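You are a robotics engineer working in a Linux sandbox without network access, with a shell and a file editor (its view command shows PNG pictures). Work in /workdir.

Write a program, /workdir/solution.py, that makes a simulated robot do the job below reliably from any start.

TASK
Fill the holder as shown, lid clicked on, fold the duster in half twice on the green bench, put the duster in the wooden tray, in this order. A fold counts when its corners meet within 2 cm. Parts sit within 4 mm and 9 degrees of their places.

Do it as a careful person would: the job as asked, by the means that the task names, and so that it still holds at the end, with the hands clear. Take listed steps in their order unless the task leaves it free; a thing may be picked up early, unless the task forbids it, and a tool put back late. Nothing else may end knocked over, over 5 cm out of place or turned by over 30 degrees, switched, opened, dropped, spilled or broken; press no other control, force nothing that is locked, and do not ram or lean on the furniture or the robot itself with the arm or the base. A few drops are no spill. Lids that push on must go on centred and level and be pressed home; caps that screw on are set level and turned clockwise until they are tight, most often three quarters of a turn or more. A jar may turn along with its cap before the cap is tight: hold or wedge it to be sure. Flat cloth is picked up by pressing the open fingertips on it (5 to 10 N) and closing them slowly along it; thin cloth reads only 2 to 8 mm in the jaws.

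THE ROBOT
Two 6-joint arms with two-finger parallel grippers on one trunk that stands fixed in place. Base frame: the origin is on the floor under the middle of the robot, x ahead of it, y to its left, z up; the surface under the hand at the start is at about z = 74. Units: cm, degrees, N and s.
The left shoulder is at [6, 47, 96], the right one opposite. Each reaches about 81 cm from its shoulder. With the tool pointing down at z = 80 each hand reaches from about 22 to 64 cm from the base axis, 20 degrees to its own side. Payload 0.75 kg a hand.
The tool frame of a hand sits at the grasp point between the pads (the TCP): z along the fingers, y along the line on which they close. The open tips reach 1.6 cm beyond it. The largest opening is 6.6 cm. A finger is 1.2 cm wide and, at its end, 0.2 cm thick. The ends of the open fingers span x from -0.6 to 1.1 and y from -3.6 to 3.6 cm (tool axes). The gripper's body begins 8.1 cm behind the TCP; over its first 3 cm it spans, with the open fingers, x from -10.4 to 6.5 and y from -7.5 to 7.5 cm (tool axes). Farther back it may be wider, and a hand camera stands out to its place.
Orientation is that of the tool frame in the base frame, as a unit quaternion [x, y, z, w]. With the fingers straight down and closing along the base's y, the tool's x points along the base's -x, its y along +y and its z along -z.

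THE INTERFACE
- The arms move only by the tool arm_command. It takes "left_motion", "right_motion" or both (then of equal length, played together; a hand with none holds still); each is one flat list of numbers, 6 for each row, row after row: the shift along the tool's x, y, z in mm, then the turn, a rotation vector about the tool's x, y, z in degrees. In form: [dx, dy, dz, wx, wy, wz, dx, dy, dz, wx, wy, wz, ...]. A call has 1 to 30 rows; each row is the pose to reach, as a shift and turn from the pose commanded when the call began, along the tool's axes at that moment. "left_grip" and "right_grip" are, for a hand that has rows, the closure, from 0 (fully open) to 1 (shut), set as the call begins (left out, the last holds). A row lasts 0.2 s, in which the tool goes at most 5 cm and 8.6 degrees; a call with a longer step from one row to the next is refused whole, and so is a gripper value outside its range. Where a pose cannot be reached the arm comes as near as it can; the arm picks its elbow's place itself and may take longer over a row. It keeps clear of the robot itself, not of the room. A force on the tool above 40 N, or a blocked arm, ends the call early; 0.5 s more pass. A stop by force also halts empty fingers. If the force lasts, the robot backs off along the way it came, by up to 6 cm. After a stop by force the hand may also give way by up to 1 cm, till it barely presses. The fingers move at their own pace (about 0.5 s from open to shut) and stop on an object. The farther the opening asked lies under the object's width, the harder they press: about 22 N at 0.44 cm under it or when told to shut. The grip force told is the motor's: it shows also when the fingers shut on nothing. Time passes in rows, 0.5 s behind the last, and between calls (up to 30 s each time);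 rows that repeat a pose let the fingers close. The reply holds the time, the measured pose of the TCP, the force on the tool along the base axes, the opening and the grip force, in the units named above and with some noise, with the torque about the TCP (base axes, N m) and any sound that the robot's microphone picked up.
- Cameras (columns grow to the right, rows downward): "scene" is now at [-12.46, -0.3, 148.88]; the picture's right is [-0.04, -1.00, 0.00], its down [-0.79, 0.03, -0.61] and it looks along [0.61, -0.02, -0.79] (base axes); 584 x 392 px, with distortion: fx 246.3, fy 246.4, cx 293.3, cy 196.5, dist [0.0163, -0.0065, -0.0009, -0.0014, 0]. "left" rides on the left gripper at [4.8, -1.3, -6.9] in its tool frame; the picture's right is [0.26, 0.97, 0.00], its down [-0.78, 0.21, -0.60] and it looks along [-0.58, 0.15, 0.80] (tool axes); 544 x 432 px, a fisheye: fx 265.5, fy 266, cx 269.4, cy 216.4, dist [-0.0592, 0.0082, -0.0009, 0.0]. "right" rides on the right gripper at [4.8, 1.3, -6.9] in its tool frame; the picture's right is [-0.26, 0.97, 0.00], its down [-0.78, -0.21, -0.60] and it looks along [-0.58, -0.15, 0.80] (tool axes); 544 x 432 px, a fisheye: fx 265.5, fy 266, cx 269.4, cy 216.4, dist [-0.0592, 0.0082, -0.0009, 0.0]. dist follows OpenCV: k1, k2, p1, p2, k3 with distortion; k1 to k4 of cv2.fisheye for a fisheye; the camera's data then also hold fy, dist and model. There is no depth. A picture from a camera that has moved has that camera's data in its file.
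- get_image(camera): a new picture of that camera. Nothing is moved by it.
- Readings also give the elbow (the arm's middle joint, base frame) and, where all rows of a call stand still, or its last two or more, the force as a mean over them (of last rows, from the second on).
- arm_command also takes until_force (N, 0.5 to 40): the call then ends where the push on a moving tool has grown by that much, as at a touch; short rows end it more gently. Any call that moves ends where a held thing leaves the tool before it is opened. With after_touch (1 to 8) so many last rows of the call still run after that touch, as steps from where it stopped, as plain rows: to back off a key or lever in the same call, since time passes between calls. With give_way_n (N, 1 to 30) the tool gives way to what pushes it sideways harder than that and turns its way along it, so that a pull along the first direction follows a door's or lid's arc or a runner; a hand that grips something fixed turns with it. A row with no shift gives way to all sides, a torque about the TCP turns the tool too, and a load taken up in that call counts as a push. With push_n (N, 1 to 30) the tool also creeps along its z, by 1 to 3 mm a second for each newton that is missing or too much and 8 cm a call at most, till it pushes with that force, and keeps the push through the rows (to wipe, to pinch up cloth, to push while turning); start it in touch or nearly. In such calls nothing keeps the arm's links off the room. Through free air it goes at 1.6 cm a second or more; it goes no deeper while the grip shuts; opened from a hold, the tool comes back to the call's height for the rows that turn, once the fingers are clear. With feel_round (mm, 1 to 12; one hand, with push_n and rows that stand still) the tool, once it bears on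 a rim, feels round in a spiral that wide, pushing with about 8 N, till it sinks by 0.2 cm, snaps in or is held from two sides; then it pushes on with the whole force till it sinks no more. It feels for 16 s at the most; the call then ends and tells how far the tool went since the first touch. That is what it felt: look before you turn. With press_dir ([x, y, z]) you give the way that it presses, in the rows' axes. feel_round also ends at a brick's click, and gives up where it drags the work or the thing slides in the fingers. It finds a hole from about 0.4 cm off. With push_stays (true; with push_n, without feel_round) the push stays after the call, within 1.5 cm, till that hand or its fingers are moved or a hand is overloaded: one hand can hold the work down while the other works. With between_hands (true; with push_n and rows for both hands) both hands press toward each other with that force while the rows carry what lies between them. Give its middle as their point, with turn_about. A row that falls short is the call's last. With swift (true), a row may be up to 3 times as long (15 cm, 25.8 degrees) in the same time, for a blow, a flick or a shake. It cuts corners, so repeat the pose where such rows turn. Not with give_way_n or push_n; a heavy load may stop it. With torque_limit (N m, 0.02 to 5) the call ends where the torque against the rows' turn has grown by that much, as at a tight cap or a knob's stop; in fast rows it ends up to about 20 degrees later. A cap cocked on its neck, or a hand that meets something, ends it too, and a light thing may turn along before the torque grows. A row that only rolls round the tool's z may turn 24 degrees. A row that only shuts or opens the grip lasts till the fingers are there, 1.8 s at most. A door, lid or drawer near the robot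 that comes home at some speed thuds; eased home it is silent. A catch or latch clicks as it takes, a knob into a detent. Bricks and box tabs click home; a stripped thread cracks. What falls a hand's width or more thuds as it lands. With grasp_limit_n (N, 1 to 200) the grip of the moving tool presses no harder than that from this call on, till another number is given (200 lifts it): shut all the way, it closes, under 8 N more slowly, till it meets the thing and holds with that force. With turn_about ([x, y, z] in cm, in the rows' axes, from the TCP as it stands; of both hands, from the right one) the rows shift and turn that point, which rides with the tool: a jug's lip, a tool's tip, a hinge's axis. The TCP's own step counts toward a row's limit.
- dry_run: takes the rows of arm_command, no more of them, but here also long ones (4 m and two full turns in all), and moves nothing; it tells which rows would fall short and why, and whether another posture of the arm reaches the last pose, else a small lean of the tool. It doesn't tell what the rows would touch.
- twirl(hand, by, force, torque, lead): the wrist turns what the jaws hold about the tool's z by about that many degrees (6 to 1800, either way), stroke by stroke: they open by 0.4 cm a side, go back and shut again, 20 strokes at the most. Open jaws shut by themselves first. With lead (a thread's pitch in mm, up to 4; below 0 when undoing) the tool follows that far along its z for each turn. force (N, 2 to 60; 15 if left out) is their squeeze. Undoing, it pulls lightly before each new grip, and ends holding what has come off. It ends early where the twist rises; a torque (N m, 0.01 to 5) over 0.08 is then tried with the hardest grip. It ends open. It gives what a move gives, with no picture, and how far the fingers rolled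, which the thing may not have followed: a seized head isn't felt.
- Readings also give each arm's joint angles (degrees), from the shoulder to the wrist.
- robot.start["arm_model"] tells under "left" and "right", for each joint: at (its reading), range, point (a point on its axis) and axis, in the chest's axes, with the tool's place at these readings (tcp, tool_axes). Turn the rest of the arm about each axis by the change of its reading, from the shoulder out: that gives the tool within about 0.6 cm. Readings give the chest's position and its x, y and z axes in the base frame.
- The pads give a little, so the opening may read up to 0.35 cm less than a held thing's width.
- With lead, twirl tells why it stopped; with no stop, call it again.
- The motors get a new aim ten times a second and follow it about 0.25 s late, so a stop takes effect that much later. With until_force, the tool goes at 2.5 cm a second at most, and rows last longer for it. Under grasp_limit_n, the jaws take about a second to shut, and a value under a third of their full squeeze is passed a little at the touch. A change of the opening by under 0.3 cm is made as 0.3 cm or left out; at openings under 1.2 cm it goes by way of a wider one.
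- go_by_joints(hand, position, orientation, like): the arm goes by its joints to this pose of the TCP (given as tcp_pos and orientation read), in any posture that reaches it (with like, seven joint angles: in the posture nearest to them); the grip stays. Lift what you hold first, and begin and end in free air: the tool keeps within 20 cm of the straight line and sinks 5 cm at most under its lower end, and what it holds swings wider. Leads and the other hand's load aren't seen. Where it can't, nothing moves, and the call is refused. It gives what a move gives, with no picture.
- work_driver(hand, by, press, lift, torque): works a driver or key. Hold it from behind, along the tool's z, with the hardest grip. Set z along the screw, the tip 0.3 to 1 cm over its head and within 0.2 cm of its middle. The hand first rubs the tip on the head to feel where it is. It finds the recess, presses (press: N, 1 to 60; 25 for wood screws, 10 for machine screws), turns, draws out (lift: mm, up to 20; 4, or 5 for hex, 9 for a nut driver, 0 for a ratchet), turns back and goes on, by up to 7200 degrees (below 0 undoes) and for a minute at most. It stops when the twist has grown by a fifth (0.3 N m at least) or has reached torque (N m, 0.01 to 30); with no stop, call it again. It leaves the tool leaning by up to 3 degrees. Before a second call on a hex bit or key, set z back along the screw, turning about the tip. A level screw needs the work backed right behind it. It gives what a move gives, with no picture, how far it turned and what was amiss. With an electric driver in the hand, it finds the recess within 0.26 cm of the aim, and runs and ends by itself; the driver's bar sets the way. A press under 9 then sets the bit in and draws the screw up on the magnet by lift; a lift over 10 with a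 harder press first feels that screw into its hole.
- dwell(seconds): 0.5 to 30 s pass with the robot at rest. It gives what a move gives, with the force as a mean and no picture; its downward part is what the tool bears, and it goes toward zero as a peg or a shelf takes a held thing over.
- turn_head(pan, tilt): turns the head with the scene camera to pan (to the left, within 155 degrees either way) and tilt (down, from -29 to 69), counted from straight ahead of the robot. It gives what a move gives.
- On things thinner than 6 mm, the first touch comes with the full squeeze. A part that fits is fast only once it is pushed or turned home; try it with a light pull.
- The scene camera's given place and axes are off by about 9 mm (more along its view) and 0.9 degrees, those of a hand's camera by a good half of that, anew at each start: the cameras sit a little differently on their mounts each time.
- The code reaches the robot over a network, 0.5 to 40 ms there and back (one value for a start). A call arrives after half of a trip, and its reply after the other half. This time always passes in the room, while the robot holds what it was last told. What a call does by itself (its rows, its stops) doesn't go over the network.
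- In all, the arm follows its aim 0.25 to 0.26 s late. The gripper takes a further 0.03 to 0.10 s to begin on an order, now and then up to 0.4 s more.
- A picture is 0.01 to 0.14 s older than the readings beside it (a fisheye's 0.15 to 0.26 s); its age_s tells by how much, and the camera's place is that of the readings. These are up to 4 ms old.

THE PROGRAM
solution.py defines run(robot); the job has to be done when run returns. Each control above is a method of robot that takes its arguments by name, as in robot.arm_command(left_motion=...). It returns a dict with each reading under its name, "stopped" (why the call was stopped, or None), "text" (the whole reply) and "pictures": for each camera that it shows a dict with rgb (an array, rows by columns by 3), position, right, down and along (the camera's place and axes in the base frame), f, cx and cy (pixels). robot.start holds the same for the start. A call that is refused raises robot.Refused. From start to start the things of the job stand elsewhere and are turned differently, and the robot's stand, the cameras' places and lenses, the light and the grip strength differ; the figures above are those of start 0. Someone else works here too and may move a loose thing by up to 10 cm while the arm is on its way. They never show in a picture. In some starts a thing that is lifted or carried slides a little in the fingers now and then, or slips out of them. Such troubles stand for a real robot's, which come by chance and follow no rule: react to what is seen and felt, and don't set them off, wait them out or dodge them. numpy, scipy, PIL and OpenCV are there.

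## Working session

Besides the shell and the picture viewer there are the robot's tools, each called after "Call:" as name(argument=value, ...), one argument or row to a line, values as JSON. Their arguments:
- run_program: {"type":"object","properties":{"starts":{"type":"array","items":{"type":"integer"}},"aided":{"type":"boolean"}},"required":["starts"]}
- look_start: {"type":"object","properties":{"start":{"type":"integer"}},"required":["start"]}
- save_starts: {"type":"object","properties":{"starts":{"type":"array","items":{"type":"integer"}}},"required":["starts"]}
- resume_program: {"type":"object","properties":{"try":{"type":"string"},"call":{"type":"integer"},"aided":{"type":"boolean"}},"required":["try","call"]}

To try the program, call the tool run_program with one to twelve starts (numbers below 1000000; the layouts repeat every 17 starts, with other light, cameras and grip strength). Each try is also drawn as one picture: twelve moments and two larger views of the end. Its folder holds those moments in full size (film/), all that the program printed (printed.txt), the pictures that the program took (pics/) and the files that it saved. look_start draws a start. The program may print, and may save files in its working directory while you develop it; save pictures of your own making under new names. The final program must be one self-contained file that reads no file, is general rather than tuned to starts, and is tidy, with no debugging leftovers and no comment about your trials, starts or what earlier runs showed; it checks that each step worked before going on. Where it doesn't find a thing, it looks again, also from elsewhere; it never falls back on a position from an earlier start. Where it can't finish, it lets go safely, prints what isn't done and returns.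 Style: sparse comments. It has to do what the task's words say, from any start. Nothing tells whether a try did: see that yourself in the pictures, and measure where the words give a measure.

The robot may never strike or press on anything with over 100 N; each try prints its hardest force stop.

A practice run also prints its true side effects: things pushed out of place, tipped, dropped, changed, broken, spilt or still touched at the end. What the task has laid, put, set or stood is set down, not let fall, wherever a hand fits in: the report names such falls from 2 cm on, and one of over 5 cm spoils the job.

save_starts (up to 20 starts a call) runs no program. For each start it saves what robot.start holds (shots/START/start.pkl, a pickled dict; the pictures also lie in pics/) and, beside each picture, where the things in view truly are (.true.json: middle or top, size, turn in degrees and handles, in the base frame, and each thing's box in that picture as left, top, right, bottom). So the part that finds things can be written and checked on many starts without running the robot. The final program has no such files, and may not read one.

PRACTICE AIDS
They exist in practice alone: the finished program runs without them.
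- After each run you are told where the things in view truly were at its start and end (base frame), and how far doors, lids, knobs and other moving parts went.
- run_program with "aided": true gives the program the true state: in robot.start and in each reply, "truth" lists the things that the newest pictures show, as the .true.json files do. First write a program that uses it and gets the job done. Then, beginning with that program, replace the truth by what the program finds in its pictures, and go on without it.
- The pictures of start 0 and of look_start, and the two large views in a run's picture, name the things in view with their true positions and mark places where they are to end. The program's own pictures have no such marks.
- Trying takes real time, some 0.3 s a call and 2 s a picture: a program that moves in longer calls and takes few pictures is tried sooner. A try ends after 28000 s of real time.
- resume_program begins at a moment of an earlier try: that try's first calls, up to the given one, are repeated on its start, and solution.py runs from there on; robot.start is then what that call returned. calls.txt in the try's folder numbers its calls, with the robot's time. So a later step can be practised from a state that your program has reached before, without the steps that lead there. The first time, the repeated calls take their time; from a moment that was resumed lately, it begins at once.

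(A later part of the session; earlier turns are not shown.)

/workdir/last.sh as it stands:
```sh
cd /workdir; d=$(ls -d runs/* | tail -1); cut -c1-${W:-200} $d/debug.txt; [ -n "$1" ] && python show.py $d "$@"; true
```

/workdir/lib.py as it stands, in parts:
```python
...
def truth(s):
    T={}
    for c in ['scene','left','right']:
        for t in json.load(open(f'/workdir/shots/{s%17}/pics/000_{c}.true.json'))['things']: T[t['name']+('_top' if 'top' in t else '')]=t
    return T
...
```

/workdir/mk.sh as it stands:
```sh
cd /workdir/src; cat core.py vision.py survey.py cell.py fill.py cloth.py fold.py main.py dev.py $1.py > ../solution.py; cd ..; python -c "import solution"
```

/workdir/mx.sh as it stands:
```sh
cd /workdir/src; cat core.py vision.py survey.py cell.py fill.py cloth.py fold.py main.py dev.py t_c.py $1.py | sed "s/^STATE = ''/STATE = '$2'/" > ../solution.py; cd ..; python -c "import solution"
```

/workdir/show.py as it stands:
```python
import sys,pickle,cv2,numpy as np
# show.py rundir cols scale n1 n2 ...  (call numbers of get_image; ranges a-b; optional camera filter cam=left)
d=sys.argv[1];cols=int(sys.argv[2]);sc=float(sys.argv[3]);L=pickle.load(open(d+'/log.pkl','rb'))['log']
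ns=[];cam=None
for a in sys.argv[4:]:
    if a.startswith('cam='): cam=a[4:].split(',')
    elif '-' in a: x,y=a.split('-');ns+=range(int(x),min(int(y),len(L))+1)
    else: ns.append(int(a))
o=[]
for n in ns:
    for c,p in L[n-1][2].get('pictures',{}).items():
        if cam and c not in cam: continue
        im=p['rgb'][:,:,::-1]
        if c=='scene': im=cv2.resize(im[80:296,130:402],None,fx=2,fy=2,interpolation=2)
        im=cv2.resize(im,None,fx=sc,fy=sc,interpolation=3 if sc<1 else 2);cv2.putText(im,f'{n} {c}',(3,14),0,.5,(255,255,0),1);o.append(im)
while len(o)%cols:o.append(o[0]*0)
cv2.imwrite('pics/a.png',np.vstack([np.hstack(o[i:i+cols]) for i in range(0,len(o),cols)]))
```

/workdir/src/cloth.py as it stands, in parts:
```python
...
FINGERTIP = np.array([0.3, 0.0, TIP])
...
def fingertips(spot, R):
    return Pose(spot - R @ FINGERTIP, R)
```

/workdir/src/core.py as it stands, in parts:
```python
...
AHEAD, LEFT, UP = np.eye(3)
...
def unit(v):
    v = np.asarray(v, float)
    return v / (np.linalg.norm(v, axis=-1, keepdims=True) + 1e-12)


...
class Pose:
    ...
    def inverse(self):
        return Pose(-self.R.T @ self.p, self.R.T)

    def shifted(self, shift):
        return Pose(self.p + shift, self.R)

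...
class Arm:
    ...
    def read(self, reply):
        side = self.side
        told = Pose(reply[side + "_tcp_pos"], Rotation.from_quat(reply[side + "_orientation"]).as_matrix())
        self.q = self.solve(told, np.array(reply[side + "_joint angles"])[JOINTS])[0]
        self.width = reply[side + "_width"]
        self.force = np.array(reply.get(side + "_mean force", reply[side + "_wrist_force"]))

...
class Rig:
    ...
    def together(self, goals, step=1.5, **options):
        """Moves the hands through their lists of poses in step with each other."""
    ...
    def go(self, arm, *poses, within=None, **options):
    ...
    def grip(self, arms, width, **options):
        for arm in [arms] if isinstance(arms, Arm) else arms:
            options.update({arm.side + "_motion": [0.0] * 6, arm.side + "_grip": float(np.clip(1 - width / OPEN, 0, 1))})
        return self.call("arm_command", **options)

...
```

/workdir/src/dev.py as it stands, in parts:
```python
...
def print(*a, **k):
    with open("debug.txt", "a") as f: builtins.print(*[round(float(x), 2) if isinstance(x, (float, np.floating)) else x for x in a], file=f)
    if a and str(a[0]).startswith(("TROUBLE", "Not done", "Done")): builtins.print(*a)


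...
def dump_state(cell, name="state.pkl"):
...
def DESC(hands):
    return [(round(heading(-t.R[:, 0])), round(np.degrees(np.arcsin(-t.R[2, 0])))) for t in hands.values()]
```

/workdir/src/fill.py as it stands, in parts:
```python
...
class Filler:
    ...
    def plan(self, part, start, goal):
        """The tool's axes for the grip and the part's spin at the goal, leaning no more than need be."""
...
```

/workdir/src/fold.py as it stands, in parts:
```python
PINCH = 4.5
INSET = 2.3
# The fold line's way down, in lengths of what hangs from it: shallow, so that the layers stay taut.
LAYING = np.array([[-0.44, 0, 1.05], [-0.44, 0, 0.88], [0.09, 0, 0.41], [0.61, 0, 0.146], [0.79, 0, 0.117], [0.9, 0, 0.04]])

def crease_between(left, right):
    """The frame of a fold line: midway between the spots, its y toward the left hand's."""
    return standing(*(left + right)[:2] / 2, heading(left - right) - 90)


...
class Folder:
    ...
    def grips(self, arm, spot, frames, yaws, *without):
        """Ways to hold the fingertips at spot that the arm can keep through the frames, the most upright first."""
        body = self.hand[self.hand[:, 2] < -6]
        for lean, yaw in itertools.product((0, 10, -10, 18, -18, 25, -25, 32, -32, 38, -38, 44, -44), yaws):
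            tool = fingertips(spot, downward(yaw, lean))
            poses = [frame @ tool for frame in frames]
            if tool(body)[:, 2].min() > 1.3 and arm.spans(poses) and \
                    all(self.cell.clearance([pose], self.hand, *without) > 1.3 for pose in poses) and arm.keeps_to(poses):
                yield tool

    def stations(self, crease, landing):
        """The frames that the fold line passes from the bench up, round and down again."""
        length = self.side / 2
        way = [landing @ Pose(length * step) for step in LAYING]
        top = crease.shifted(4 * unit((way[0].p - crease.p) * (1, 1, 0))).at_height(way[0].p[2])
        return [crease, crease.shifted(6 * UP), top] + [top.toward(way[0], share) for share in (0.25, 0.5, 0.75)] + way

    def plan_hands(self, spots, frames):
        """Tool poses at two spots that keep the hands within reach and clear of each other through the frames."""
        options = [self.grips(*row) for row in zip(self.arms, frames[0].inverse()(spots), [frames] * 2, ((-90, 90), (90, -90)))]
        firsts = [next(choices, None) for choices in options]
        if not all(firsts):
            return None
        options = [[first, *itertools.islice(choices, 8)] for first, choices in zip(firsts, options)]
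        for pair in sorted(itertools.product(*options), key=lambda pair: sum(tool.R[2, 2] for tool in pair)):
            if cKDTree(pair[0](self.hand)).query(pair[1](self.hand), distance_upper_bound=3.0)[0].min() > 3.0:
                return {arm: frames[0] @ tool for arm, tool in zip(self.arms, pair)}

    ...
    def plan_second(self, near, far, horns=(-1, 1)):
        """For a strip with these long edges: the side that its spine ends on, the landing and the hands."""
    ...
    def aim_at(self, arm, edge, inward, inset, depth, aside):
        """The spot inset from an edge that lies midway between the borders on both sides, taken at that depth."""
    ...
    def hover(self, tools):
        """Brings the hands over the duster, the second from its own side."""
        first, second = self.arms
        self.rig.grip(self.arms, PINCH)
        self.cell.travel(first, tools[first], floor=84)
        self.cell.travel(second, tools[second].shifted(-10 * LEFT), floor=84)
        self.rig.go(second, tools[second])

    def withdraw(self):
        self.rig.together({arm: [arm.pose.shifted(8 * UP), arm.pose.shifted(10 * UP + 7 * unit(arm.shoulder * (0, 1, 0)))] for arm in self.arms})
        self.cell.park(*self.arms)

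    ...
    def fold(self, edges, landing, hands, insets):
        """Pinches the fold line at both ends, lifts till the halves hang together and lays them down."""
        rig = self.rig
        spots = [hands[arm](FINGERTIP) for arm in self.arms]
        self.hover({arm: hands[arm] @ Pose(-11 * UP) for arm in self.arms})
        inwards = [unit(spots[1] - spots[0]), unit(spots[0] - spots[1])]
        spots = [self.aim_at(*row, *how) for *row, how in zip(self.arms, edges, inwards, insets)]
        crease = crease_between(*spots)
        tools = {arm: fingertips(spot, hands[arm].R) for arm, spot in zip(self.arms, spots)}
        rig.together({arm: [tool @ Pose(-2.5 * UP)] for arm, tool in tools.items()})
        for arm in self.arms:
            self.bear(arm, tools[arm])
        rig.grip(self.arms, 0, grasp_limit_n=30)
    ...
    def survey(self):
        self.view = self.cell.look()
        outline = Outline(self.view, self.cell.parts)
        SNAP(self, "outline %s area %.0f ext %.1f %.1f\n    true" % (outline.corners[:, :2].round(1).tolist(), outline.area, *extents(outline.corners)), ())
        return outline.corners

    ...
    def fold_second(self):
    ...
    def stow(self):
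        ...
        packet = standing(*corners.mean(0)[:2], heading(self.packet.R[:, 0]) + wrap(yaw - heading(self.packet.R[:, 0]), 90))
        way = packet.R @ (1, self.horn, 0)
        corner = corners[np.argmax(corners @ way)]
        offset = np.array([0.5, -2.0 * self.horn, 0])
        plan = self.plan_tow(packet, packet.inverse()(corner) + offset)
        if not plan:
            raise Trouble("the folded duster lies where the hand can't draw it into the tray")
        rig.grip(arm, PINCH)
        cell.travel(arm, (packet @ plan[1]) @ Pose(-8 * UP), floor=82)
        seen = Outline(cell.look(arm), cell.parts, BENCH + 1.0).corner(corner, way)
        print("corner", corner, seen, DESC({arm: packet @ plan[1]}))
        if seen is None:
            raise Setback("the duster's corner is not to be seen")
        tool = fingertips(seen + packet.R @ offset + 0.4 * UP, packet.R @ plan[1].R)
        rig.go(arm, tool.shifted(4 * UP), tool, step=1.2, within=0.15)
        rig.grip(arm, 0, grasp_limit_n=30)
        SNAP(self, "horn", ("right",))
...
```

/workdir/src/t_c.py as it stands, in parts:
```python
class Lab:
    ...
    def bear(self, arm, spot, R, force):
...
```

View /workdir/pics/a.png

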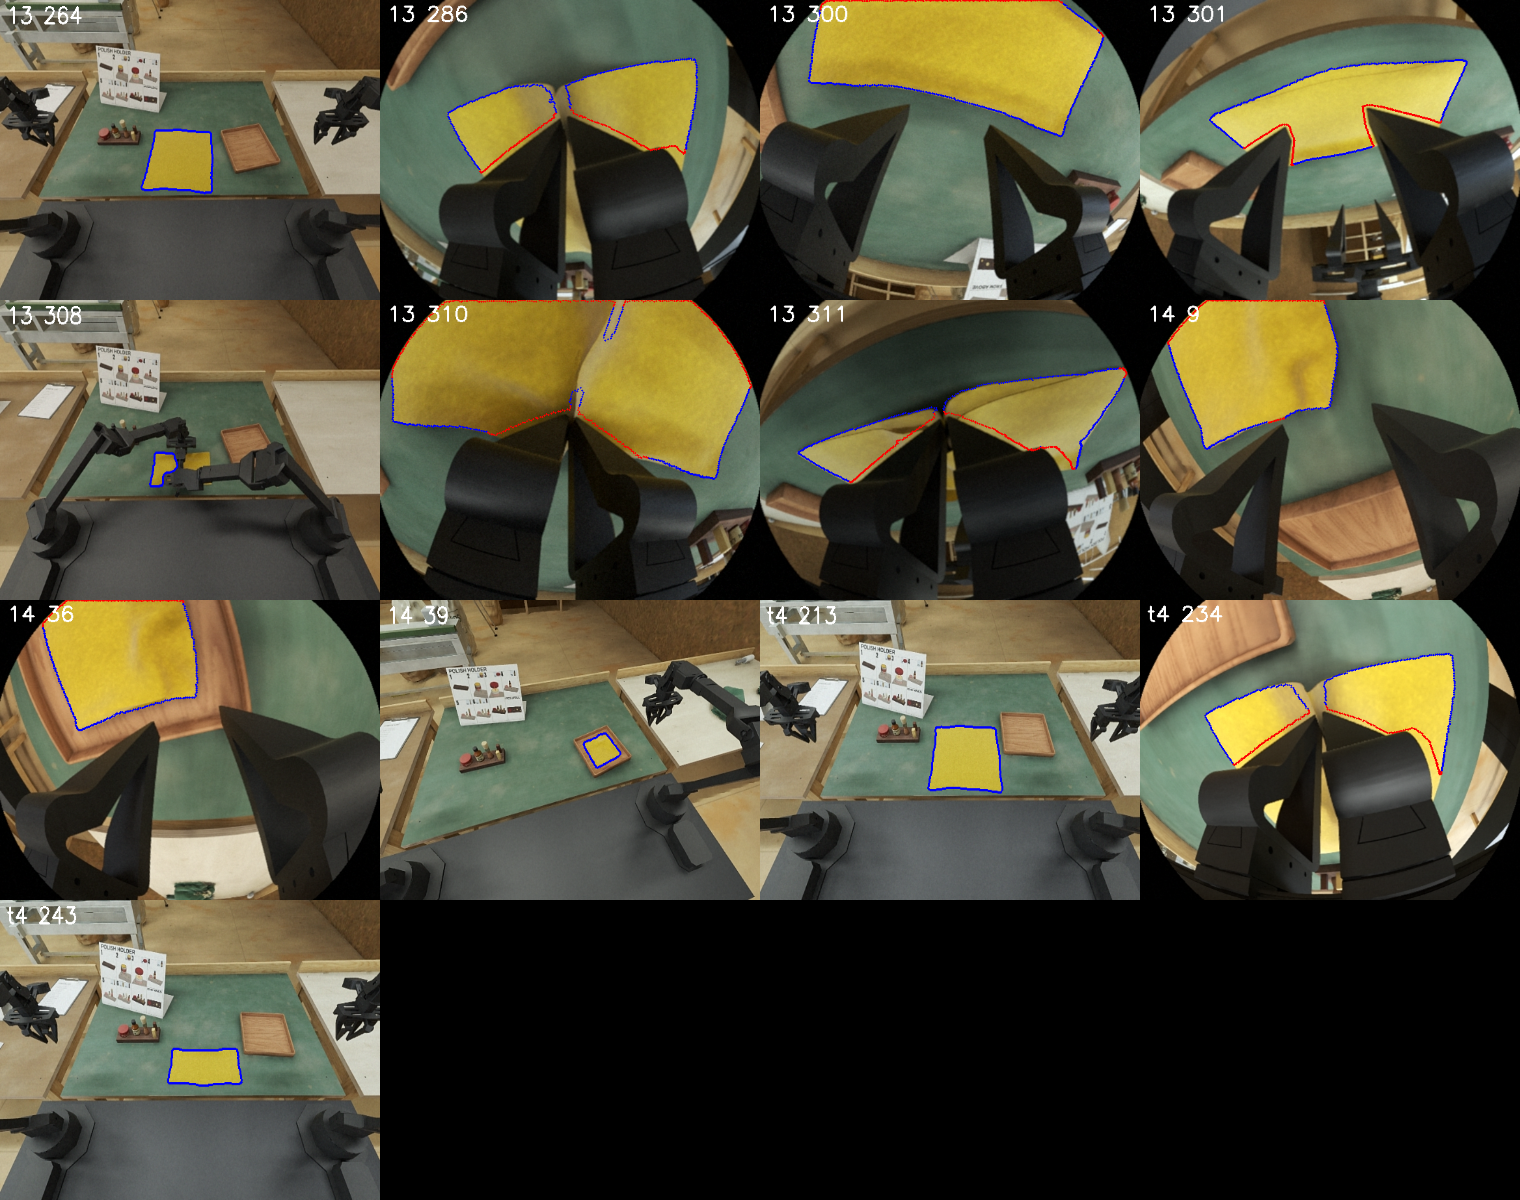

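```bash
cd /workdir && python - <<'EOF'
p='src/fold.py'; s=open(p).read()
s=s.replace('''            poses = [frame @ tool for frame in frames]
            if tool(body)''','''            poses = [frames[0] @ tool @ LOOKOUT] + [frame @ tool for frame in frames]
            if tool(body)''')
s=s.replace('''            if cKDTree(pair[0](self.hand)).query(pair[1](self.hand), distance_upper_bound=3.0)[0].min() > 3.0:
''','''            clouds = [[(tool @ back)(self.hand) for tool in pair] for back in (Pose(), LOOKOUT)]
            if all(cKDTree(a).query(b, distance_upper_bound=3.0)[0].min() > 3.0 for a, b in clouds):
''')
s=s.replace("hands[arm] @ Pose(-11 * UP)","hands[arm] @ LOOKOUT").replace("(packet @ plan[1]) @ Pose(-8 * UP)","packet @ plan[1] @ LOOKOUT")
s=s.replace("INSET = 2.3\n","INSET = 2.3\nLOOKOUT = Pose(-10.5 * UP)\n")
open(p,'w').write(s)
EOF
sh mk.sh t_all; (python t30.py 0 1 2 3 4 5 6 7 8 > /tmp/a.txt & python t30.py 9 10 11 12 13 14 15 16 > /tmp/b.txt; wait; cat /tmp/a.txt /tmp/b.txt); nproc
cat > src/e17.py <<'EOF'

def exp(lab, L, R, rig):
    f = Folder(lab.cell); f.side = 34.3
    f.fold_second(); dump_state(lab.cell, 'f2.pkl')
    f.stow()
EOF
ls states; sh mx.sh e17 4
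```

```text
0 [55. 31.] shift [0. 0.] land [29.5 -2.5] [(-90, 0), (90, 0)] | horn -1 [30. -5.] [(0, 25), (0, 0)] tow [(90, 0)] -15 5s
1 [60. 26.] shift [0. 0.] land [32.5 -5.5] [(91, -10), (91, 0)] | horn -1 [33. -5.] [(0, 25), (0, 0)] tow [(90, 0)] 2 3s
2 [60. 26.] shift [-3.  0.] land [32.5 -5.5] [(-89, 18), (91, 0)] | horn -1 [33. -5.] [(0, 25), (0, 0)] tow [(90, 0)] -80 4s
3 [50. 36.] shift [0. 0.] land [29.5 -4. ] [(-84, 0), (96, 0)] | horn -1 [30. -5.] [(0, 25), (0, 0)] tow [(90, 0)] 15 5s
4 [55. 31.] shift [0. 0.] land [29.5 -5.5] [(-92, 0), (88, 0)] | horn -1 [30. -5.] [(0, 25), (0, 0)] tow [(90, 0)] -4 5s
5 [60. 16.] shift [0. 0.] land [32.5 -7. ] [(-91, 38), (89, 0)] | horn -1 [33. -8.] [(0, 25), (0, 0)] tow [(90, 0)] -7 14s
6 [55. 31.] shift [0. 0.] land [29.5 -5.5] [(-93, 0), (87, 0)] | horn -1 [30. -5.] [(0, 25), (0, 0)] tow [(90, 0)] -63 3s
7 [55. 21.] shift [0. 0.] land [29.5 -5.5] [(-96, 10), (84, 0)] | horn -1 [30. -5.] [(0, 25), (0, 0)] tow [(90, 0)] -83 5s
8 [55. 31.] shift [0. 0.] land [29.5 -5.5] [(-91, 0), (89, 0)] | horn -1 [30. -5.] [(0, 25), (0, 0)] tow [(90, 0)] -63 5s
9 [55. 31.] shift [0. 0.] land [29.5 -5.5] [(-86, 0), (94, 0)] | horn -1 [30. -5.] [(0, 25), (0, 0)] tow [(90, 0)] 15 5s
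10 [55. 21.] shift [0. 0.] land [29.5 -5.5] [(86, -10), (86, 0)] | horn -1 [30. -5.] [(0, 25), (0, 0)] tow [(90, 0)] 1 5s
11 [55. 36.] shift [0. 0.] land [29.5 -5.5] [(-91, 0), (89, 0)] | horn -1 [30. -5.] [(0, 25), (0, 0)] tow [(90, 0)] -67 5s
12 [50. 31.] shift [0. 0.] land [29.5 -5.5] [(-92, 0), (88, 0)] | horn -1 [30. -5.] [(0, 25), (0, 0)] tow [(90, 0)] -6 5s
13 [55. 41.] shift [0. 0.] land [29.5  2. ] [(-93, 0), (87, 0)] | horn 1 [30.  2.] [(0, 0), (0, 25)] tow [(90, 38)] -168 16s
14 [55. 31.] shift [0. 0.] land [29.5 -4. ] [(-91, 0), (89, 0)] | horn -1 [30. -5.] [(0, 25), (0, 0)] tow [(90, 0)] 12 4s
15 [60. 26.] shift [0. 0.] land [32.5 -5.5] [(-92, 10), (88, 0)] | horn -1 [33. -5.] [(0, 25), (0, 0)] tow [(90, 0)] 18 2s
16 [55. 26.] shift [0. 0.] land [29.5 -5.5] [(-90, 0), (90, 0)] | horn -1 [30. -5.] [(0, 25), (0, 0)] tow [(90, 0)] -9 3s
2
13.pkl
14.pkl
22.pkl
3.pkl
4.pkl
6.pkl
s14_f1.pkl
s14_f2.pkl
```

Call:
resume_program(
  try="runs/044_start4",
  call=242,
  aided=true,
)

```text
start 4: the program ran to its end; ended at 491 s after 33 calls; force stops 0; side effects: none; picture: runs/045_start4/film.png
truly, at the start (base frame, cm): polish tin middle [45.1, 20.2, 76.1], turned 174.0 degrees; lemon oil bottle middle [28.2, 36.7, 78.7], turned 114.0 degrees; round wax brush middle [55.0, 48.4, 79.6], turned 48.0 degrees; pale filler stick middle [42.3, 38.7, 77.1], turned -110.0 degrees; dark filler stick middle [47.3, 27.7, 77.1], turned 65.0 degrees; red lid middle [36.2, 23.6, 74.6], turned 104.0 degrees; duster middle [43.7, -6.0, 74.0], its own corners [[26.7, 12.4, 74.1], [25.7, -22.0, 74.1], [59.9, -23.5, 74.1], [60.7, 10.7, 74.1]], 100% lying open; green bench top [65.0, -3.0, 74.0], turned -90.0 degrees; wooden tray top [55.1, -39.1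, 74.5], turned -94.0 degrees
truly, at the end (base frame, cm): polish tin middle [55.1, 38.5, 77.1], turned -134.0 degrees; lemon oil bottle middle [55.0, 31.8, 79.7], turned 164.0 degrees; round wax brush middle [55.1, 26.4, 80.6], turned 99.0 degrees; pale filler stick middle [53.0, 21.6, 78.1], turned -91.0 degrees; dark filler stick middle [57.0, 21.6, 78.1], turned 90.0 degrees; red lid middle [55.1, 38.5, 78.8], turned 154.0 degrees; duster middle [38.3, -8.6, 74.7], its own corners [[32.9, 0.2, 74.1], [28.6, -2.4, 74.1], [29.8, 0.3, 74.1], [31.1, -0.6, 74.1]], 27% lying open; green bench top [65.0, -3.0, 74.0], turned -90.0 degrees; wooden tray top [55.1, -39.1, 74.5], turned -94.0 degrees; wooden tray middle [55.1, -39.1, 75.5], turned -94.0 degrees
state f2.pkl 32
TROUBLE the folded duster lies where the hand can't draw it into the tray
```

```bash
cd /workdir && sh last.sh 4 0.7 0-40
```

```text
1 outline [[29.8, 12.8], [29.2, -21.5], [46.8, -22.5], [47.2, 11.5]] area 606 ext 17.5 34.1
    true [[29.4,12.7,74.2],[29.2,-21.7,74.2],[29.5,-22.2],[30.0,12.0]] top 75.4 w 3.32 3.35 pairs 0.9 all 34.9
plan -1 [29.5 -8.  74. ] [(-4, 18), (-4, 0)]
  left ends [ 30.34 -22.53  32.6   12.61] 35.21 spot [30.2  -5.23]
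  right ends [ 41.61  12.    39.43 -21.97] 34.04 spot [43.72 -5.29]
   bear 1 [0.07 0.   0.6 ] tilt 0.03 F [-1.25  2.08  8.64]
   bear 0 [ 0.06 -0.08  0.3 ] tilt 0.02 F [-0.45 -0.23  8.25]
17 pinched [[29.7,10.9,74.2],[28.9,-18.6,74.2],[28.9,-20.0],[29.9,10.3]] top 77.3 w 0.43 0.22 pairs 1.4 all 30.9
  halves [array([15.29, 14.27]), array([14.69, 14.69])]
  halves [array([13.87, 13.88]), array([13.33, 13.17])]
26 hanging [[24.1,-3.0,75.9],[19.5,-4.2,75.9],[20.5,-1.3,76.3],[22.4,-1.5,76.4]] top 93.6 w 0.19 0.19 pairs 3.1 all 4.8
33 outline [[29.8, 0.2], [30.0, -17.8], [46.2, -16.8], [46.8, -0.2]] area 314 ext 16.6 17.3
    true [[32.9,0.2],[28.6,-2.4],[29.8,0.3],[31.1,-0.6]] top 76.9 w 3.29 3.29 pairs 3.0 all 5.0
TROUBLE the folded duster lies where the hand can't draw it into the tray
```

View /workdir/pics/a.png

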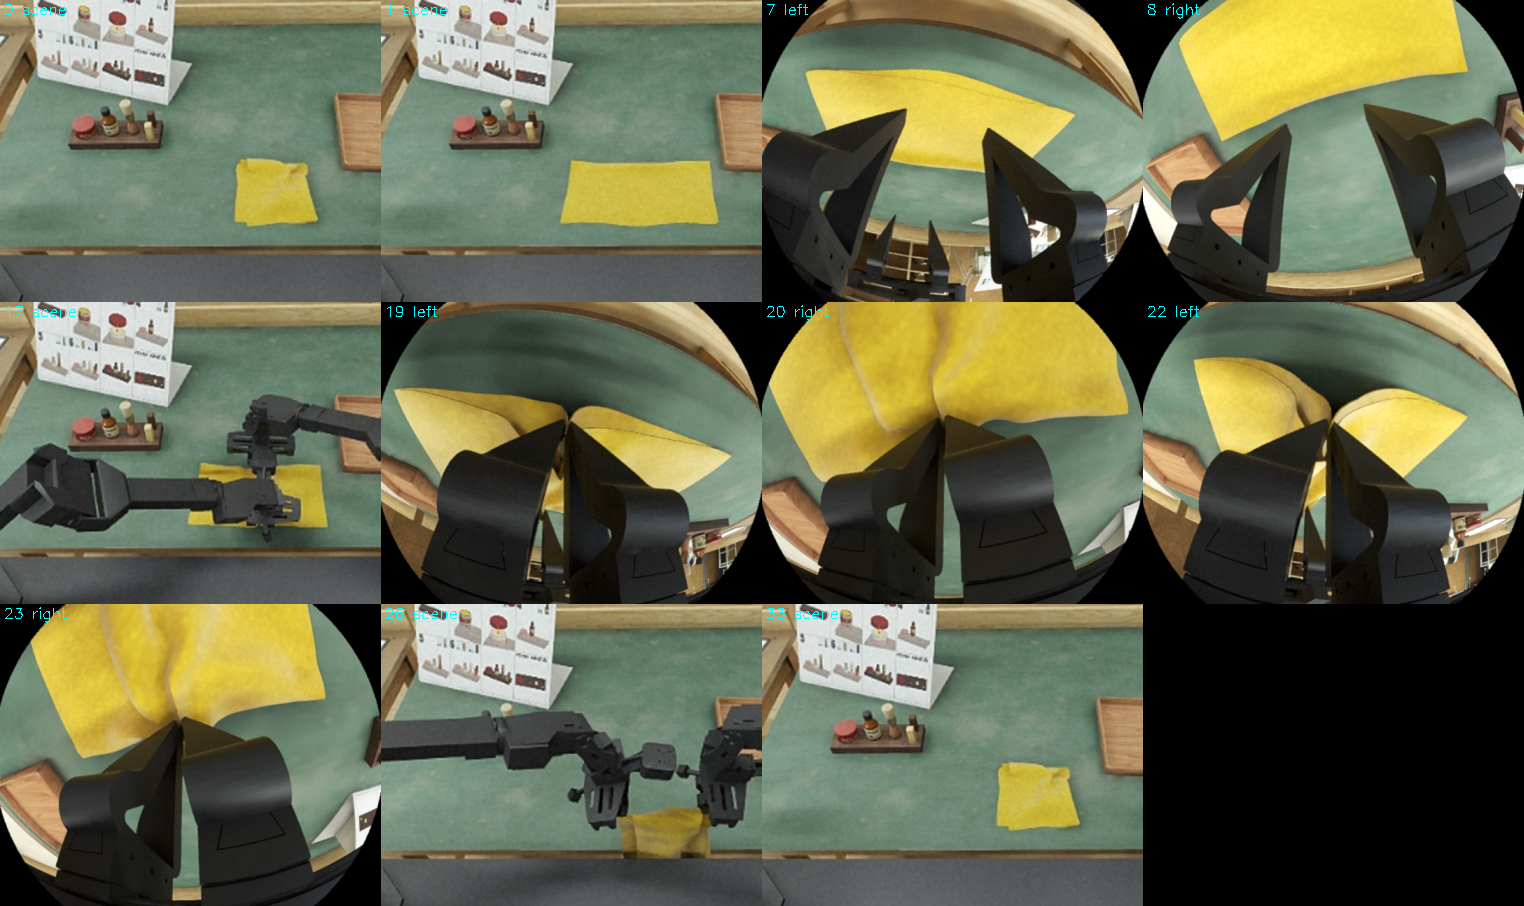

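```bash
cd /workdir && ls runs | tr '\n' ' '; for e in 8 9 10 11; do echo "--- e$e"; cat src/e$e.py; done; for d in runs/02[6-9]* runs/03[0-4]*; do echo "== $d"; grep -v "bear\|^   #" $d/debug.txt | cut -c1-150 | tail -12; done
```

```text
002_start1 003_start0 004_start0 004_start14 004_start9 005_start14 006_start14 007_start0 007_start9 008_start0 009_start0 010_start0 011_start0 012_start12 012_start3 013_start0 013_start3 014_start6 015_start1 015_start12 015_start3 015_start5 016_start0 016_start12 016_start5 016_start7 017_start0 017_start12 017_start7 018_start14 018_start2 018_start22 018_start3 019_start14 020_start14 021_start14 022_start14 023_start14 024_start18 024_start19 024_start21 024_start23 024_start25 024_start26 024_start27 024_start28 024_start30 024_start31 024_start32 024_start33 025_start14 026_start14 027_start14 028_start14 029_start14 030_start14 031_start14 032_start14 033_start14 034_start14 035_start14 036_start14 037_start14 038_start14 039_start14 040_start14 041_start14 042_start14 043_start14 044_start13 044_start4 044_start6 045_start4 --- e8


def exp(lab, L, R, rig):
    f = Folder(lab.cell); f.side = 34.3
    f.fold_second()
    f.survey()
    dump_state(lab.cell, 'f2.pkl')
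--- e9


def exp(lab, L, R, rig):
    f = Folder(lab.cell); f.side = 34.3
    for yaw, lean in ((0, 0), (0, 10), (0, 18), (0, 25), (0, 32), (0, 38), (180, -10), (180, -25), (-45, 25), (-90, 10)):
        base = L.pose.inverse(); rows = []
        xs = range(34, 19, -1)
        for x in xs:
            s = base @ fingertips(np.array([x, 0, BENCH]), downward(yaw, lean)); rows += [float(v) for v in np.r_[10 * s.p, turn_of(s.R)]]
        t = lab.spy._r.dry_run(left_motion=rows)['text']
        import re
        m = re.search(r'row (\d+)', t)
        print(yaw, lean, 'first bad x', m and xs[int(m.group(1)) - 1], t[:170] if lean == 25 else '')
    f.fold_second()
    f.survey()
    dump_state(lab.cell, 'f2.pkl')
--- e10


def exp(lab, L, R, rig):
    f = Folder(lab.cell); f.side = 34.3
    tips = [a.pose(FINGERTIP) for a in (L, R)]
    cr = crease_between(*tips).at_height(np.mean(tips, 0)[2]); hands = {a: cr.inverse() @ a.pose for a in (L, R)}
    def to(*pts, snap=True):
        rig.together({a: [Pose([x, -5, BENCH + z], turn([0, -t, 0])) @ hands[a] for x, z, t in pts] for a in (L, R)})
        if snap:
            lab.cell.look(); C = np.array(lab.spy.truth['duster']['own_corners']); D = np.linalg.norm(C[:, None] - C, axis=2)
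            print(pts[-1], 'x', C[:, 0], 'y', C[:, 1], 'z', C[:, 2] - 74, 'all %.1f' % D.max(), 'w', L.width, R.width)
    def again(): to((40, 9, 0), (34, 18.5, 0), (26, 18, 0), snap=False); rig.call('dwell', seconds=1)
    print('A'); to((24.4, 15.1, 0), (31, 7, 0), (38, 1.2, 0)); to((41, 1, 0)); to((44, 1, 0)); to((47, 1, 0)); again()
    print('B'); to((27, 15.1, 0), (35, 7, 0), (42, 1.2, 0)); to((44.5, 1, 0)); to((47, 1, 0)); again()
    print('C'); to((22, 18, 0), (22, 15.1, 0), (31, 7, 0), (40, 2.5, 0)); to((43, 2, 0)); to((45, 0.7, 0))
    rig.grip((L, R), 3.3); SNAP(f, 'open', ()); f.withdraw(); f.survey(); dump_state(lab.cell, 'f2.pkl')
--- e11


def exp(lab, L, R, rig):
    f = Folder(lab.cell); f.side = 34.3; cell = lab.cell
    C = f.survey()
    mid = C[2:].mean(0); out = unit(mid - C[:2].mean(0))
    rig.grip(L, OPEN); cell.travel(L, fingertips(np.array([mid[0] - 3, mid[1] + 19, BENCH + 2]), downward(-90, 10)))
    Rm = lab.reach(R, [mid, mid + 18 * UP], heading(out) + 90)
    rig.grip(R, 5.0); cell.travel(R, fingertips(mid, Rm) @ Pose(-11 * UP), floor=84)
    o = Outline(cell.look(R), BENCH + 0.8); cell.look(L)
    side = np.cross(UP, out)
    rim = o.crossing(mid - 5 * out, out, 2.5); print(rim)
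    spot = rim - 1.8 * out
    tool = fingertips(spot + 0.3 * UP, Rm)
    rig.go(R, tool.shifted(3 * UP)); f.bear(R, tool, 6); SNAP(f, 'borne', ('left', 'right'))
    q0, aim0 = R.q, R.aim
    for w in (4.3, 3.6, 2.9, 2.2, 1.5, 0):
        s = (5.0 - max(w, 0.8)) / 2
        q = R.posture(R.forward(q0 + R.offsets).shifted(-s * out), q0)
        aim = aim0 + q - q0
        m = R.aiming([aim] * 2)
        rig.call('arm_command', right_motion=m, right_grip=1 - w / OPEN, grasp_limit_n=30); R.lag = R.aim - R.q
        print(w, R.width, (R.pose(FINGERTIP) - spot) @ out, R.force)
    rig.grip(R, 0); SNAP(f, 'shut', ('left', 'right'))
    g = R.pose
    rig.go(R, g.shifted(7 * UP), step=1.5); SNAP(f, 'up7', ('left', 'right', 'scene'))
    rig.go(R, g.shifted(19 * UP), step=1.5); SNAP(f, 'up19', ('left', 'scene'))
    T = cell.tray.pose; yaw = heading(T.R[:, 0]); yaw += 90 * round((-90 - yaw) / 90); land = standing(*T.p[:2], yaw)
    start = standing(*g(FINGERTIP)[:2], heading(out)); hand = start.inverse() @ fingertips(start.p, g.R)
    def to(*pts): rig.go(R, *[land @ Pose([x, 0, z]) @ hand for x, z in pts], step=1.5)
    to((-13.5, 19)); to((-13.5, 16), (-7, 13.5), (-2.5, 10.5)); SNAP(f, 'half', ('scene',))
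    to((2.5, 6), (5, 3.2), (6, 1.5)); SNAP(f, 'laid', ('scene', 'right'))
    rig.grip(R, 3.3); rig.go(R, R.pose.shifted(8 * UP)); SNAP(f, 'clear', ('right',)); cell.park(L, R); SNAP(f, 'end', ())
== runs/026_start14
27 true [[45.4, 15.5], [42.3, -18.8], [46.3, -18.3], [46.1, 16.1, 74.2]] 75.6 0.56 w 3.31 3.33
[38.12 -2.07 74.  ] [ 0.  0. -1.]
35 borne [[45.4, 15.5], [42.3, -18.8], [46.3, -18.3], [46.1, 16.1, 74.2]] 75.6 0.56 w 3.31 4.52
 shut [38.04 -2.09 74.28] [-1.3  -1.2   6.47] 0.86 tilt -0.18
37 pinched [[44.2, 14.3], [41.5, -17.5], [45.4, -16.9], [44.8, 14.9, 74.2]] 77.5 0.49 w 3.31 0.86
40 up8 [[45.1, 10.2], [41.1, -13.6], [44.9, -12.6], [45.9, 10.5, 74.2]] 83.5 0.38 w 3.31 0.3
43 up18 [[44.7, -0.9, 76.3], [37.4, -5.6, 75.6], [41.4, -3.7, 75.3], [43.3, 1.1, 75.3]] 93.6 0.1 w 3.31 0.3
45 half [[44.1, -3.5], [37.3, -6.8], [41.9, -4.5], [42.3, 1.7]] 85.9 0.18 w 3.31 0.3
47 laid [[44.9, -6.9], [38.0, -7.8, 74.9], [39.8, -6.0], [44.4, -3.6]] 77.6 0.23 w 3.31 0.3
50 clear [[44.9, -6.9, 74.2], [37.9, -7.7, 74.9], [39.8, -5.9], [44.4, -3.6]] 77.4 0.25 w 3.31 3.31
52 outline [[29.2, -6.0], [28.8, -21.5], [43.5, -21.0], [44.2, -5.2]] 246.25
52 true [[44.9, -6.9, 74.2], [37.9, -7.7, 74.9], [39.8, -5.9], [44.4, -3.6]] 77.4 0.25 w 3.31 3.31
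== runs/027_start14
left corners [30.   14.38] [63.88 13.12] len 33.9 head [29.75 14.   64.   12.5 ] spot [46.83 10.88]
right corners [ 29.38 -20.12] [ 63.38 -21.25] len 34.02 head [ 29.   -19.75  63.   -21.25] spot [ 46.43 -19.03]
left borne [None, None] off 0.03 4.5
right borne [None, 14.99] off -0.11 4.5
22 pinched [None, 11.21] 0.21 [None, 14.11] 0.21 true take-up L 2.1 2.4 R 2.0 2.2
26 up6 [12.21, 12.07] 0.21 [12.75, 12.4] 0.21 true take-up L 4.7 5.0 R 4.1 4.8
28 up18 [[46.5, 15.1, 76.9], [45.8, -19.2, 76.4], [46.0, -19.8, 76.5], [46.8, 14.5, 77.1]] 93.4 0.08 w 0.21 0.21
== runs/028_start14
  right edge [ 29.25 -20.    63.25 -21.38] 34.03 rim [ 46.22 -21.39]
15 borne [[29.6,14.9],[29.4,-19.5],[63.5,-20.3],[63.8,14.0]] top 74.2 w 4.5 4.5 pairs 34.2 all 48.9
18 pinched [[31.7,14.9],[31.6,-19.5],[61.3,-20.2],[61.4,14.1]] top 75.6 w 0.21 0.23 pairs 29.7 all 45.9
  halves left [-12.88  12.52] 0.21
  halves right [-12.89  12.89] 0.23
22 up6 [[33.5,15.1],[33.2,-19.3],[59.0,-20.1],[59.0,14.3]] top 81.2 w 0.21 0.23 pairs 25.8 all 43.5
24 hanging [[23.4,14.8,76.8],[23.5,-19.5,76.5],[23.8,-20.1,76.6],[23.5,14.1,77.1]] top 93.5 w 0.21 0.23 pairs 0.8 all 34.9
26 laid [[27.8,15.0,74.2],[28.0,-19.4,74.2],[28.5,-20.1],[28.5,14.2]] top 76.5 w 0.21 0.23 pairs 1.1 all 35.1
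32 outline [[27.8, 13.8], [28.0, -20.5], [45.5, -20.8], [45.0, 13.2]] area 602
    true [[27.8,15.0,74.2],[28.0,-19.5,74.2],[28.5,-20.1],[28.4,14.2]] top 75.5 w 3.31 3.33 pairs 1.0 all 35.1
plan [27.75 13.75 74.  ] [27.88 -5.   74.  ] [array([ 0.  , -0.42, -0.91]), array([ 0.,  0., -1.])] [array([-0.  ,  0.91, -0.42]), array([-0.,  1.,  0
TROUBLE the duster's corners are not to be seen
== runs/029_start14
== runs/030_start14
plan [27.75 13.75 74.  ] [28.12 -5.   74.  ] [array([ 0.  , -0.53, -0.85]), array([ 0.,  0., -1.])] [array([-0.  ,  0.85, -0.53]), array([-0.,  1.,  0
  left edge [ 27.88  14.    28.38 -20.5 ] 34.5 rim [27.23 -3.26]
  right edge [ 45.25 -21.88  45.12  14.25] 36.13 rim [44.63 -3.81]
15 borne [[28.0,14.9,74.2],[28.1,-19.5,74.2],[28.6,-20.1],[28.6,14.1]] top 75.6 w 4.48 4.54 pairs 1.0 all 35.0
18 pinched [[27.8,12.8],[27.3,-16.6],[28.7,-19.0],[29.1,13.3]] top 77.0 w 0.17 0.47 pairs 2.8 all 32.3
the duster's corners are not to be seen
  halves right [-16.19  15.18] 0.17
22 up6 [[27.4,11.1],[27.5,-15.8],[29.5,-18.4],[29.5,12.2]] top 81.1 w 0.17 0.17 pairs 3.3 all 30.6
24 hanging [[24.1,4.2,75.9],[22.3,3.0,76.0],[21.8,-14.4,73.5],[30.8,-10.5]] top 93.5 w 0.17 0.17 pairs 9.8 all 18.9
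26 laid [[30.6,6.9],[28.9,5.2],[21.8,-11.8,73.7],[32.4,-10.8]] top 76.9 w 0.17 0.17 pairs 10.7 all 20.7
31 outline [[30.8, 6.0], [22.0, -13.5], [44.0, -13.0], [46.2, 3.0]] area 406
    true [[30.5,6.9],[28.9,5.3],[21.7,-11.8,73.7],[32.3,-10.8]] top 77.1 w 3.27 3.29 pairs 10.7 all 20.7
== runs/031_start14
1 outline [[27.8, 13.8], [28.5, -20.8], [45.8, -20.5], [45.0, 13.2]] area 602
    true [[27.8,15.0,74.2],[28.0,-19.5,74.2],[28.5,-20.1],[28.4,14.2]] top 75.5 w 3.31 3.33 pairs 1.0 all 35.1
plan [27.75 13.75 74.  ] [28.12 -5.   74.  ] [array([ 0.42, -0.  , -0.91]), array([ 0.,  0., -1.])] [array([-0.91,  0.01, -0.42]), array([-1.  ,  0.01
  left ends [ 30.25  13.88  30.   -20.5 ] 34.38 rim [22.88 -3.61]
  right ends [ 38.75 -20.74  39.    13.25] 34.0 rim [44.62 -3.89]
TROUBLE arm_command was refused: row 1 steps farther than a row can; nothing moved
== runs/032_start14
plan [27.75 13.75 74.  ] [27.88 -5.   74.  ] [array([ 0.31, -0.01, -0.95]), array([ 0.,  0., -1.])] [array([-0.95,  0.02, -0.31]), array([-1.  ,  0.02
  left ends [ 30.25  14.13  29.51 -20.49] 34.62 rim [27.25 -3.47]
  right ends [ 38.38 -20.72  39.12  13.25] 33.98 rim [44.64 -3.96]
16 borne [[28.0,14.9,74.2],[28.1,-19.5,74.2],[28.6,-20.1],[28.6,14.1]] top 75.6 w 4.48 4.52 pairs 1.0 all 35.0
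19 pinched [[27.5,12.9],[27.9,-17.7,74.2],[28.1,-18.2],[27.8,12.1]] top 77.4 w 0.21 0.46 pairs 0.9 all 31.1
  halves left [-13.7   13.05] 0.21
  halves right [-14.16  14.96] 0.17
23 up6 [[27.1,10.9],[27.0,-15.4,74.2],[27.2,-16.0],[27.3,10.2]] top 81.1 w 0.21 0.17 pairs 0.7 all 26.9
26 hanging [[25.0,3.1,76.0],[21.6,2.3,76.7],[22.2,2.6,76.3],[24.1,3.2,76.3]] top 93.5 w 0.19 0.17 pairs 1.0 all 3.6
28 laid [[29.6,4.2],[27.3,2.5,74.2],[27.3,3.1],[29.0,2.7]] top 76.9 w 0.19 0.17 pairs 1.6 all 2.9
33 outline [[27.2, 2.0], [27.5, -14.0], [44.8, -13.5], [43.8, 3.0]] area 321
    true [[29.7,4.2],[27.4,2.7,74.2],[27.4,3.3],[29.1,2.7]] top 77.1 w 3.29 3.29 pairs 1.6 all 2.7
== runs/033_start14
away
(24.4, 15.1, 0) x [26.  22.8 23.2 25.3] y [3.4 2.4 2.7 3.3] z [ 0.1 -0.1 -0.5  0.1] all 3.4 w 0.19 0.17
(28, 12, 0) x [25.  22.9 23.1 24.2] y [2.4 2.4 2.9 1.6] z [ 0.1 -2.6 -2.9  0.1] all 3.6 w 0.19 0.17
(32.5, 8.6, 0) x [25.  22.3 22.7 24.3] y [2.1 2.4 3.  1. ] z [ 0.1 -2.9 -3.2  0.1] all 4.2 w 0.19 0.17
(38, 5, 0) x [26.1 23.9 23.9 25.5] y [2.5 2.8 3.3 1.3] z [0.1 0.2 0.  0.1] all 2.6 w 0.19 0.17
(43, 5, 0) x [30.7 29.  28.9 30.2] y [3.1 2.8 3.4 2.1] z [0.1 0.2 0.2 0.1] all 1.8 w 0.19 0.17
(46, 1, 0) x [31.5 30.7 30.6 31.6] y [3.5 2.5 3.3 2.7] z [0.1 0.4 0.3 0.2] all 1.3 w 0.21 0.17
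(49, 1, 0) x [34.  33.6 33.5 34.1] y [3.7 2.6 3.3 2.9] z [0.1 0.4 0.3 0.2] all 1.2 w 0.21 0.17
toward, tilt
(52, 18, 20) x [53.6 50.3 50.5 52.3] y [2.8 1.4 3.4 3. ] z [1.3 1.  1.7 1.7] all 3.6 w 0.19 0.17
(51, 15, 30) x [54.2 51.  52.1 52.3] y [3.4 1.5 3.6 3.3] z [0.1 0.1 0.1 0.1] all 3.7 w 0.21 0.17
TROUBLE the right hand can't reach [ 46.9 -12.2  88.1]
== runs/034_start14
(47, 1, 0) x [35.9 31.7 31.5 35.3] y [2.9 1.8 2.3 1.2] z [0.1 0.2 0.1 0.2] all 4.4 w 0.19 0.17
B
(42, 1.2, 0) x [27.9 25.5 26.6 27.7] y [2.3 1.  2.6 2.3] z [0.1 0.1 0.2 0.2] all 2.7 w 0.23 0.17
(44.5, 1, 0) x [29.4 27.9 28.8 29.4] y [2.5 1.3 2.9 2.5] z [0.1 0.3 0.3 0.2] all 1.9 w 0.21 0.17
(47, 1, 0) x [32.  30.6 31.5 32.1] y [2.7 1.4 3.  2.6] z [0.1 0.3 0.3 0.2] all 1.9 w 0.21 0.17
C
(40, 2.5, 0) x [25.4 24.6 25.  25.6] y [2.2 2.4 3.6 2.4] z [0.1 0.3 0.2 0.1] all 1.5 w 0.21 0.17
(43, 2, 0) x [28.1 27.5 27.8 28.3] y [2.8 2.3 3.6 3. ] z [0.1 0.4 0.2 0.1] all 1.3 w 0.21 0.17
(45, 0.7, 0) x [29.3 29.5 29.6 29.7] y [3.  1.9 3.3 3.1] z [0.1 0.4 0.3 0.2] all 1.4 w 0.21 0.17
26 open [[29.2,3.1],[29.4,2.0,74.4],[29.5,3.4,74.3],[29.7,3.2,74.2]] top 77.1 w 3.31 3.29 pairs 1.2 all 1.4
31 outline [[29.2, 2.2], [30.8, -14.2], [45.8, -13.5], [46.2, 2.5]] area 294
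    true [[29.2,3.1],[29.5,2.0,74.4],[29.6,3.4,74.3],[29.7,3.2,74.2]] top 77.3 w 3.31 3.29 pairs 1.2 all 1.4grep: runs/029_start14/debug.txt: No such file or directory
```

```bash
cd /workdir && cat > src/e18.py <<'EOF'

def G(f, tag, cams=('scene',)):
    spy = f.cell.robot
    for c in cams: spy.get_image(camera=c)
    d = spy.truth['duster']; C = np.array(d['own_corners']); D = np.linalg.norm(C[:, None] - C, axis=2)
    print(spy.n, tag, 'x', C[:, 0], 'y', C[:, 1], 'z', C[:, 2] - 74, 'top %.1f' % (d['top_z'] - 74), 'w', f.left.width, f.right.width, 'take %.1f %.1f' % (34.4 - D[0, 1], 34.2 - D[2, 3]), 'all %.1f' % D.max())

def exp(lab, L, R, rig):
    f = Folder(lab.cell); f.side = 34.3
    corners = f.survey()
    horn, landing, hands = f.plan_second(corners[:2], corners[2:]); print(horn, landing.p, DESC(hands))
    edges = [corners[:2], corners[2:]][::-horn]; insets = [(0.8, 2.0, -0.35), (INSET, 6.5, -0.1)][::-horn]
    near, far = f.arms[::-horn]
    spots = [hands[arm](FINGERTIP) for arm in f.arms]
    f.hover({arm: hands[arm] @ LOOKOUT for arm in f.arms})
    inwards = [unit(spots[1] - spots[0]), unit(spots[0] - spots[1])]
    spots = [f.aim_at(*row, *how) for *row, how in zip(f.arms, edges, inwards, insets)]
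    tools = {arm: fingertips(spot, hands[arm].R) for arm, spot in zip(f.arms, spots)}
    inward = dict(zip(f.arms, inwards))
    rig.together({arm: [tool @ Pose(-2.5 * UP)] for arm, tool in tools.items()})
    for arm in f.arms: f.bear(arm, tools[arm])
    G(f, 'borne', ('left', 'right'))
    rig.grip(f.arms, 0, grasp_limit_n=30)
    G(f, 'pinched', ('left', 'right'))
    rig.together({arm: [tools[arm].shifted(1.5 * UP)] for arm in f.arms})
    G(f, 'up', ('left', 'right'))
    rig.grip(near, 5.0)
    G(f, 'open', ('left', 'right'))
    rig.go(near, tools[near].shifted(4.5 * UP))
    G(f, 'clear', ('left', 'right'))
    tools[near] = tools[near].shifted(3.0 * inward[near])
    rig.go(near, tools[near].shifted(4.5 * UP), tools[near].shifted(1.3 * UP), within=0.15)
    G(f, 'astride', ('left', 'right'))
    rig.grip(near, 0)
    G(f, 'again', ('left', 'right'))
    crease = crease_between(*[tools[a](FINGERTIP) for a in f.arms])
    hands = {arm: crease.inverse() @ tool for arm, tool in tools.items()}
    frames = f.stations(crease, landing)
    def carry(frames): rig.together({arm: [frame @ hands[arm] for frame in frames] for arm in f.arms})
    carry([crease.shifted(6 * UP)]); G(f, 'up6', ('left', 'right'))
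    carry(frames[2:-5]); G(f, 'hanging')
    carry(frames[-5:]); G(f, 'laid')
    rig.grip(f.arms, 3.3); f.withdraw(); G(f, 'end')
EOF
sh mx.sh e18 4
```

```text
(no output)
```

Call:
resume_program(
  try="runs/044_start4",
  call=242,
  aided=true,
)

```text
start 4: the program ran to its end; ended at 494 s after 52 calls; force stops 0; side effects: duster on the floor; picture: runs/046_start4/film.png
truly, at the start (base frame, cm): polish tin middle [45.1, 20.2, 76.1], turned 174.0 degrees; lemon oil bottle middle [28.2, 36.7, 78.7], turned 114.0 degrees; round wax brush middle [55.0, 48.4, 79.6], turned 48.0 degrees; pale filler stick middle [42.3, 38.7, 77.1], turned -110.0 degrees; dark filler stick middle [47.3, 27.7, 77.1], turned 65.0 degrees; red lid middle [36.2, 23.6, 74.6], turned 104.0 degrees; duster middle [43.7, -6.0, 74.0], its own corners [[26.7, 12.4, 74.1], [25.7, -22.0, 74.1], [59.9, -23.5, 74.1], [60.7, 10.7, 74.1]], 100% lying open; green bench top [65.0, -3.0, 74.0], turned -90.0 degrees; wooden tray top [55.1, -39.1, 74.5], turned -94.0 degrees
truly, at the end (base frame, cm): polish tin middle [55.1, 38.5, 77.1], turned -134.0 degrees; lemon oil bottle middle [55.0, 31.8, 79.7], turned 164.0 degrees; round wax brush middle [55.1, 26.4, 80.6], turned 99.0 degrees; pale filler stick middle [53.0, 21.6, 78.1], turned -91.0 degrees; dark filler stick middle [57.0, 21.6, 78.1], turned 90.0 degrees; red lid middle [55.1, 38.5, 78.8], turned 154.0 degrees; duster middle [19.6, -8.8, 4.6], its own corners [[34.9, -5.1, 0.1], [20.5, -11.5, 4.7], [21.6, -23.2, 0.1], [18.8, 7.4, 4.8]], 34% lying open; green bench top [65.0, -3.0, 74.0], turned -90.0 degrees; wooden tray top [55.1, -39.1, 74.5], turned -94.0 degrees; wooden tray middle [55.1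, -39.1, 75.5], turned -94.0 degrees
```

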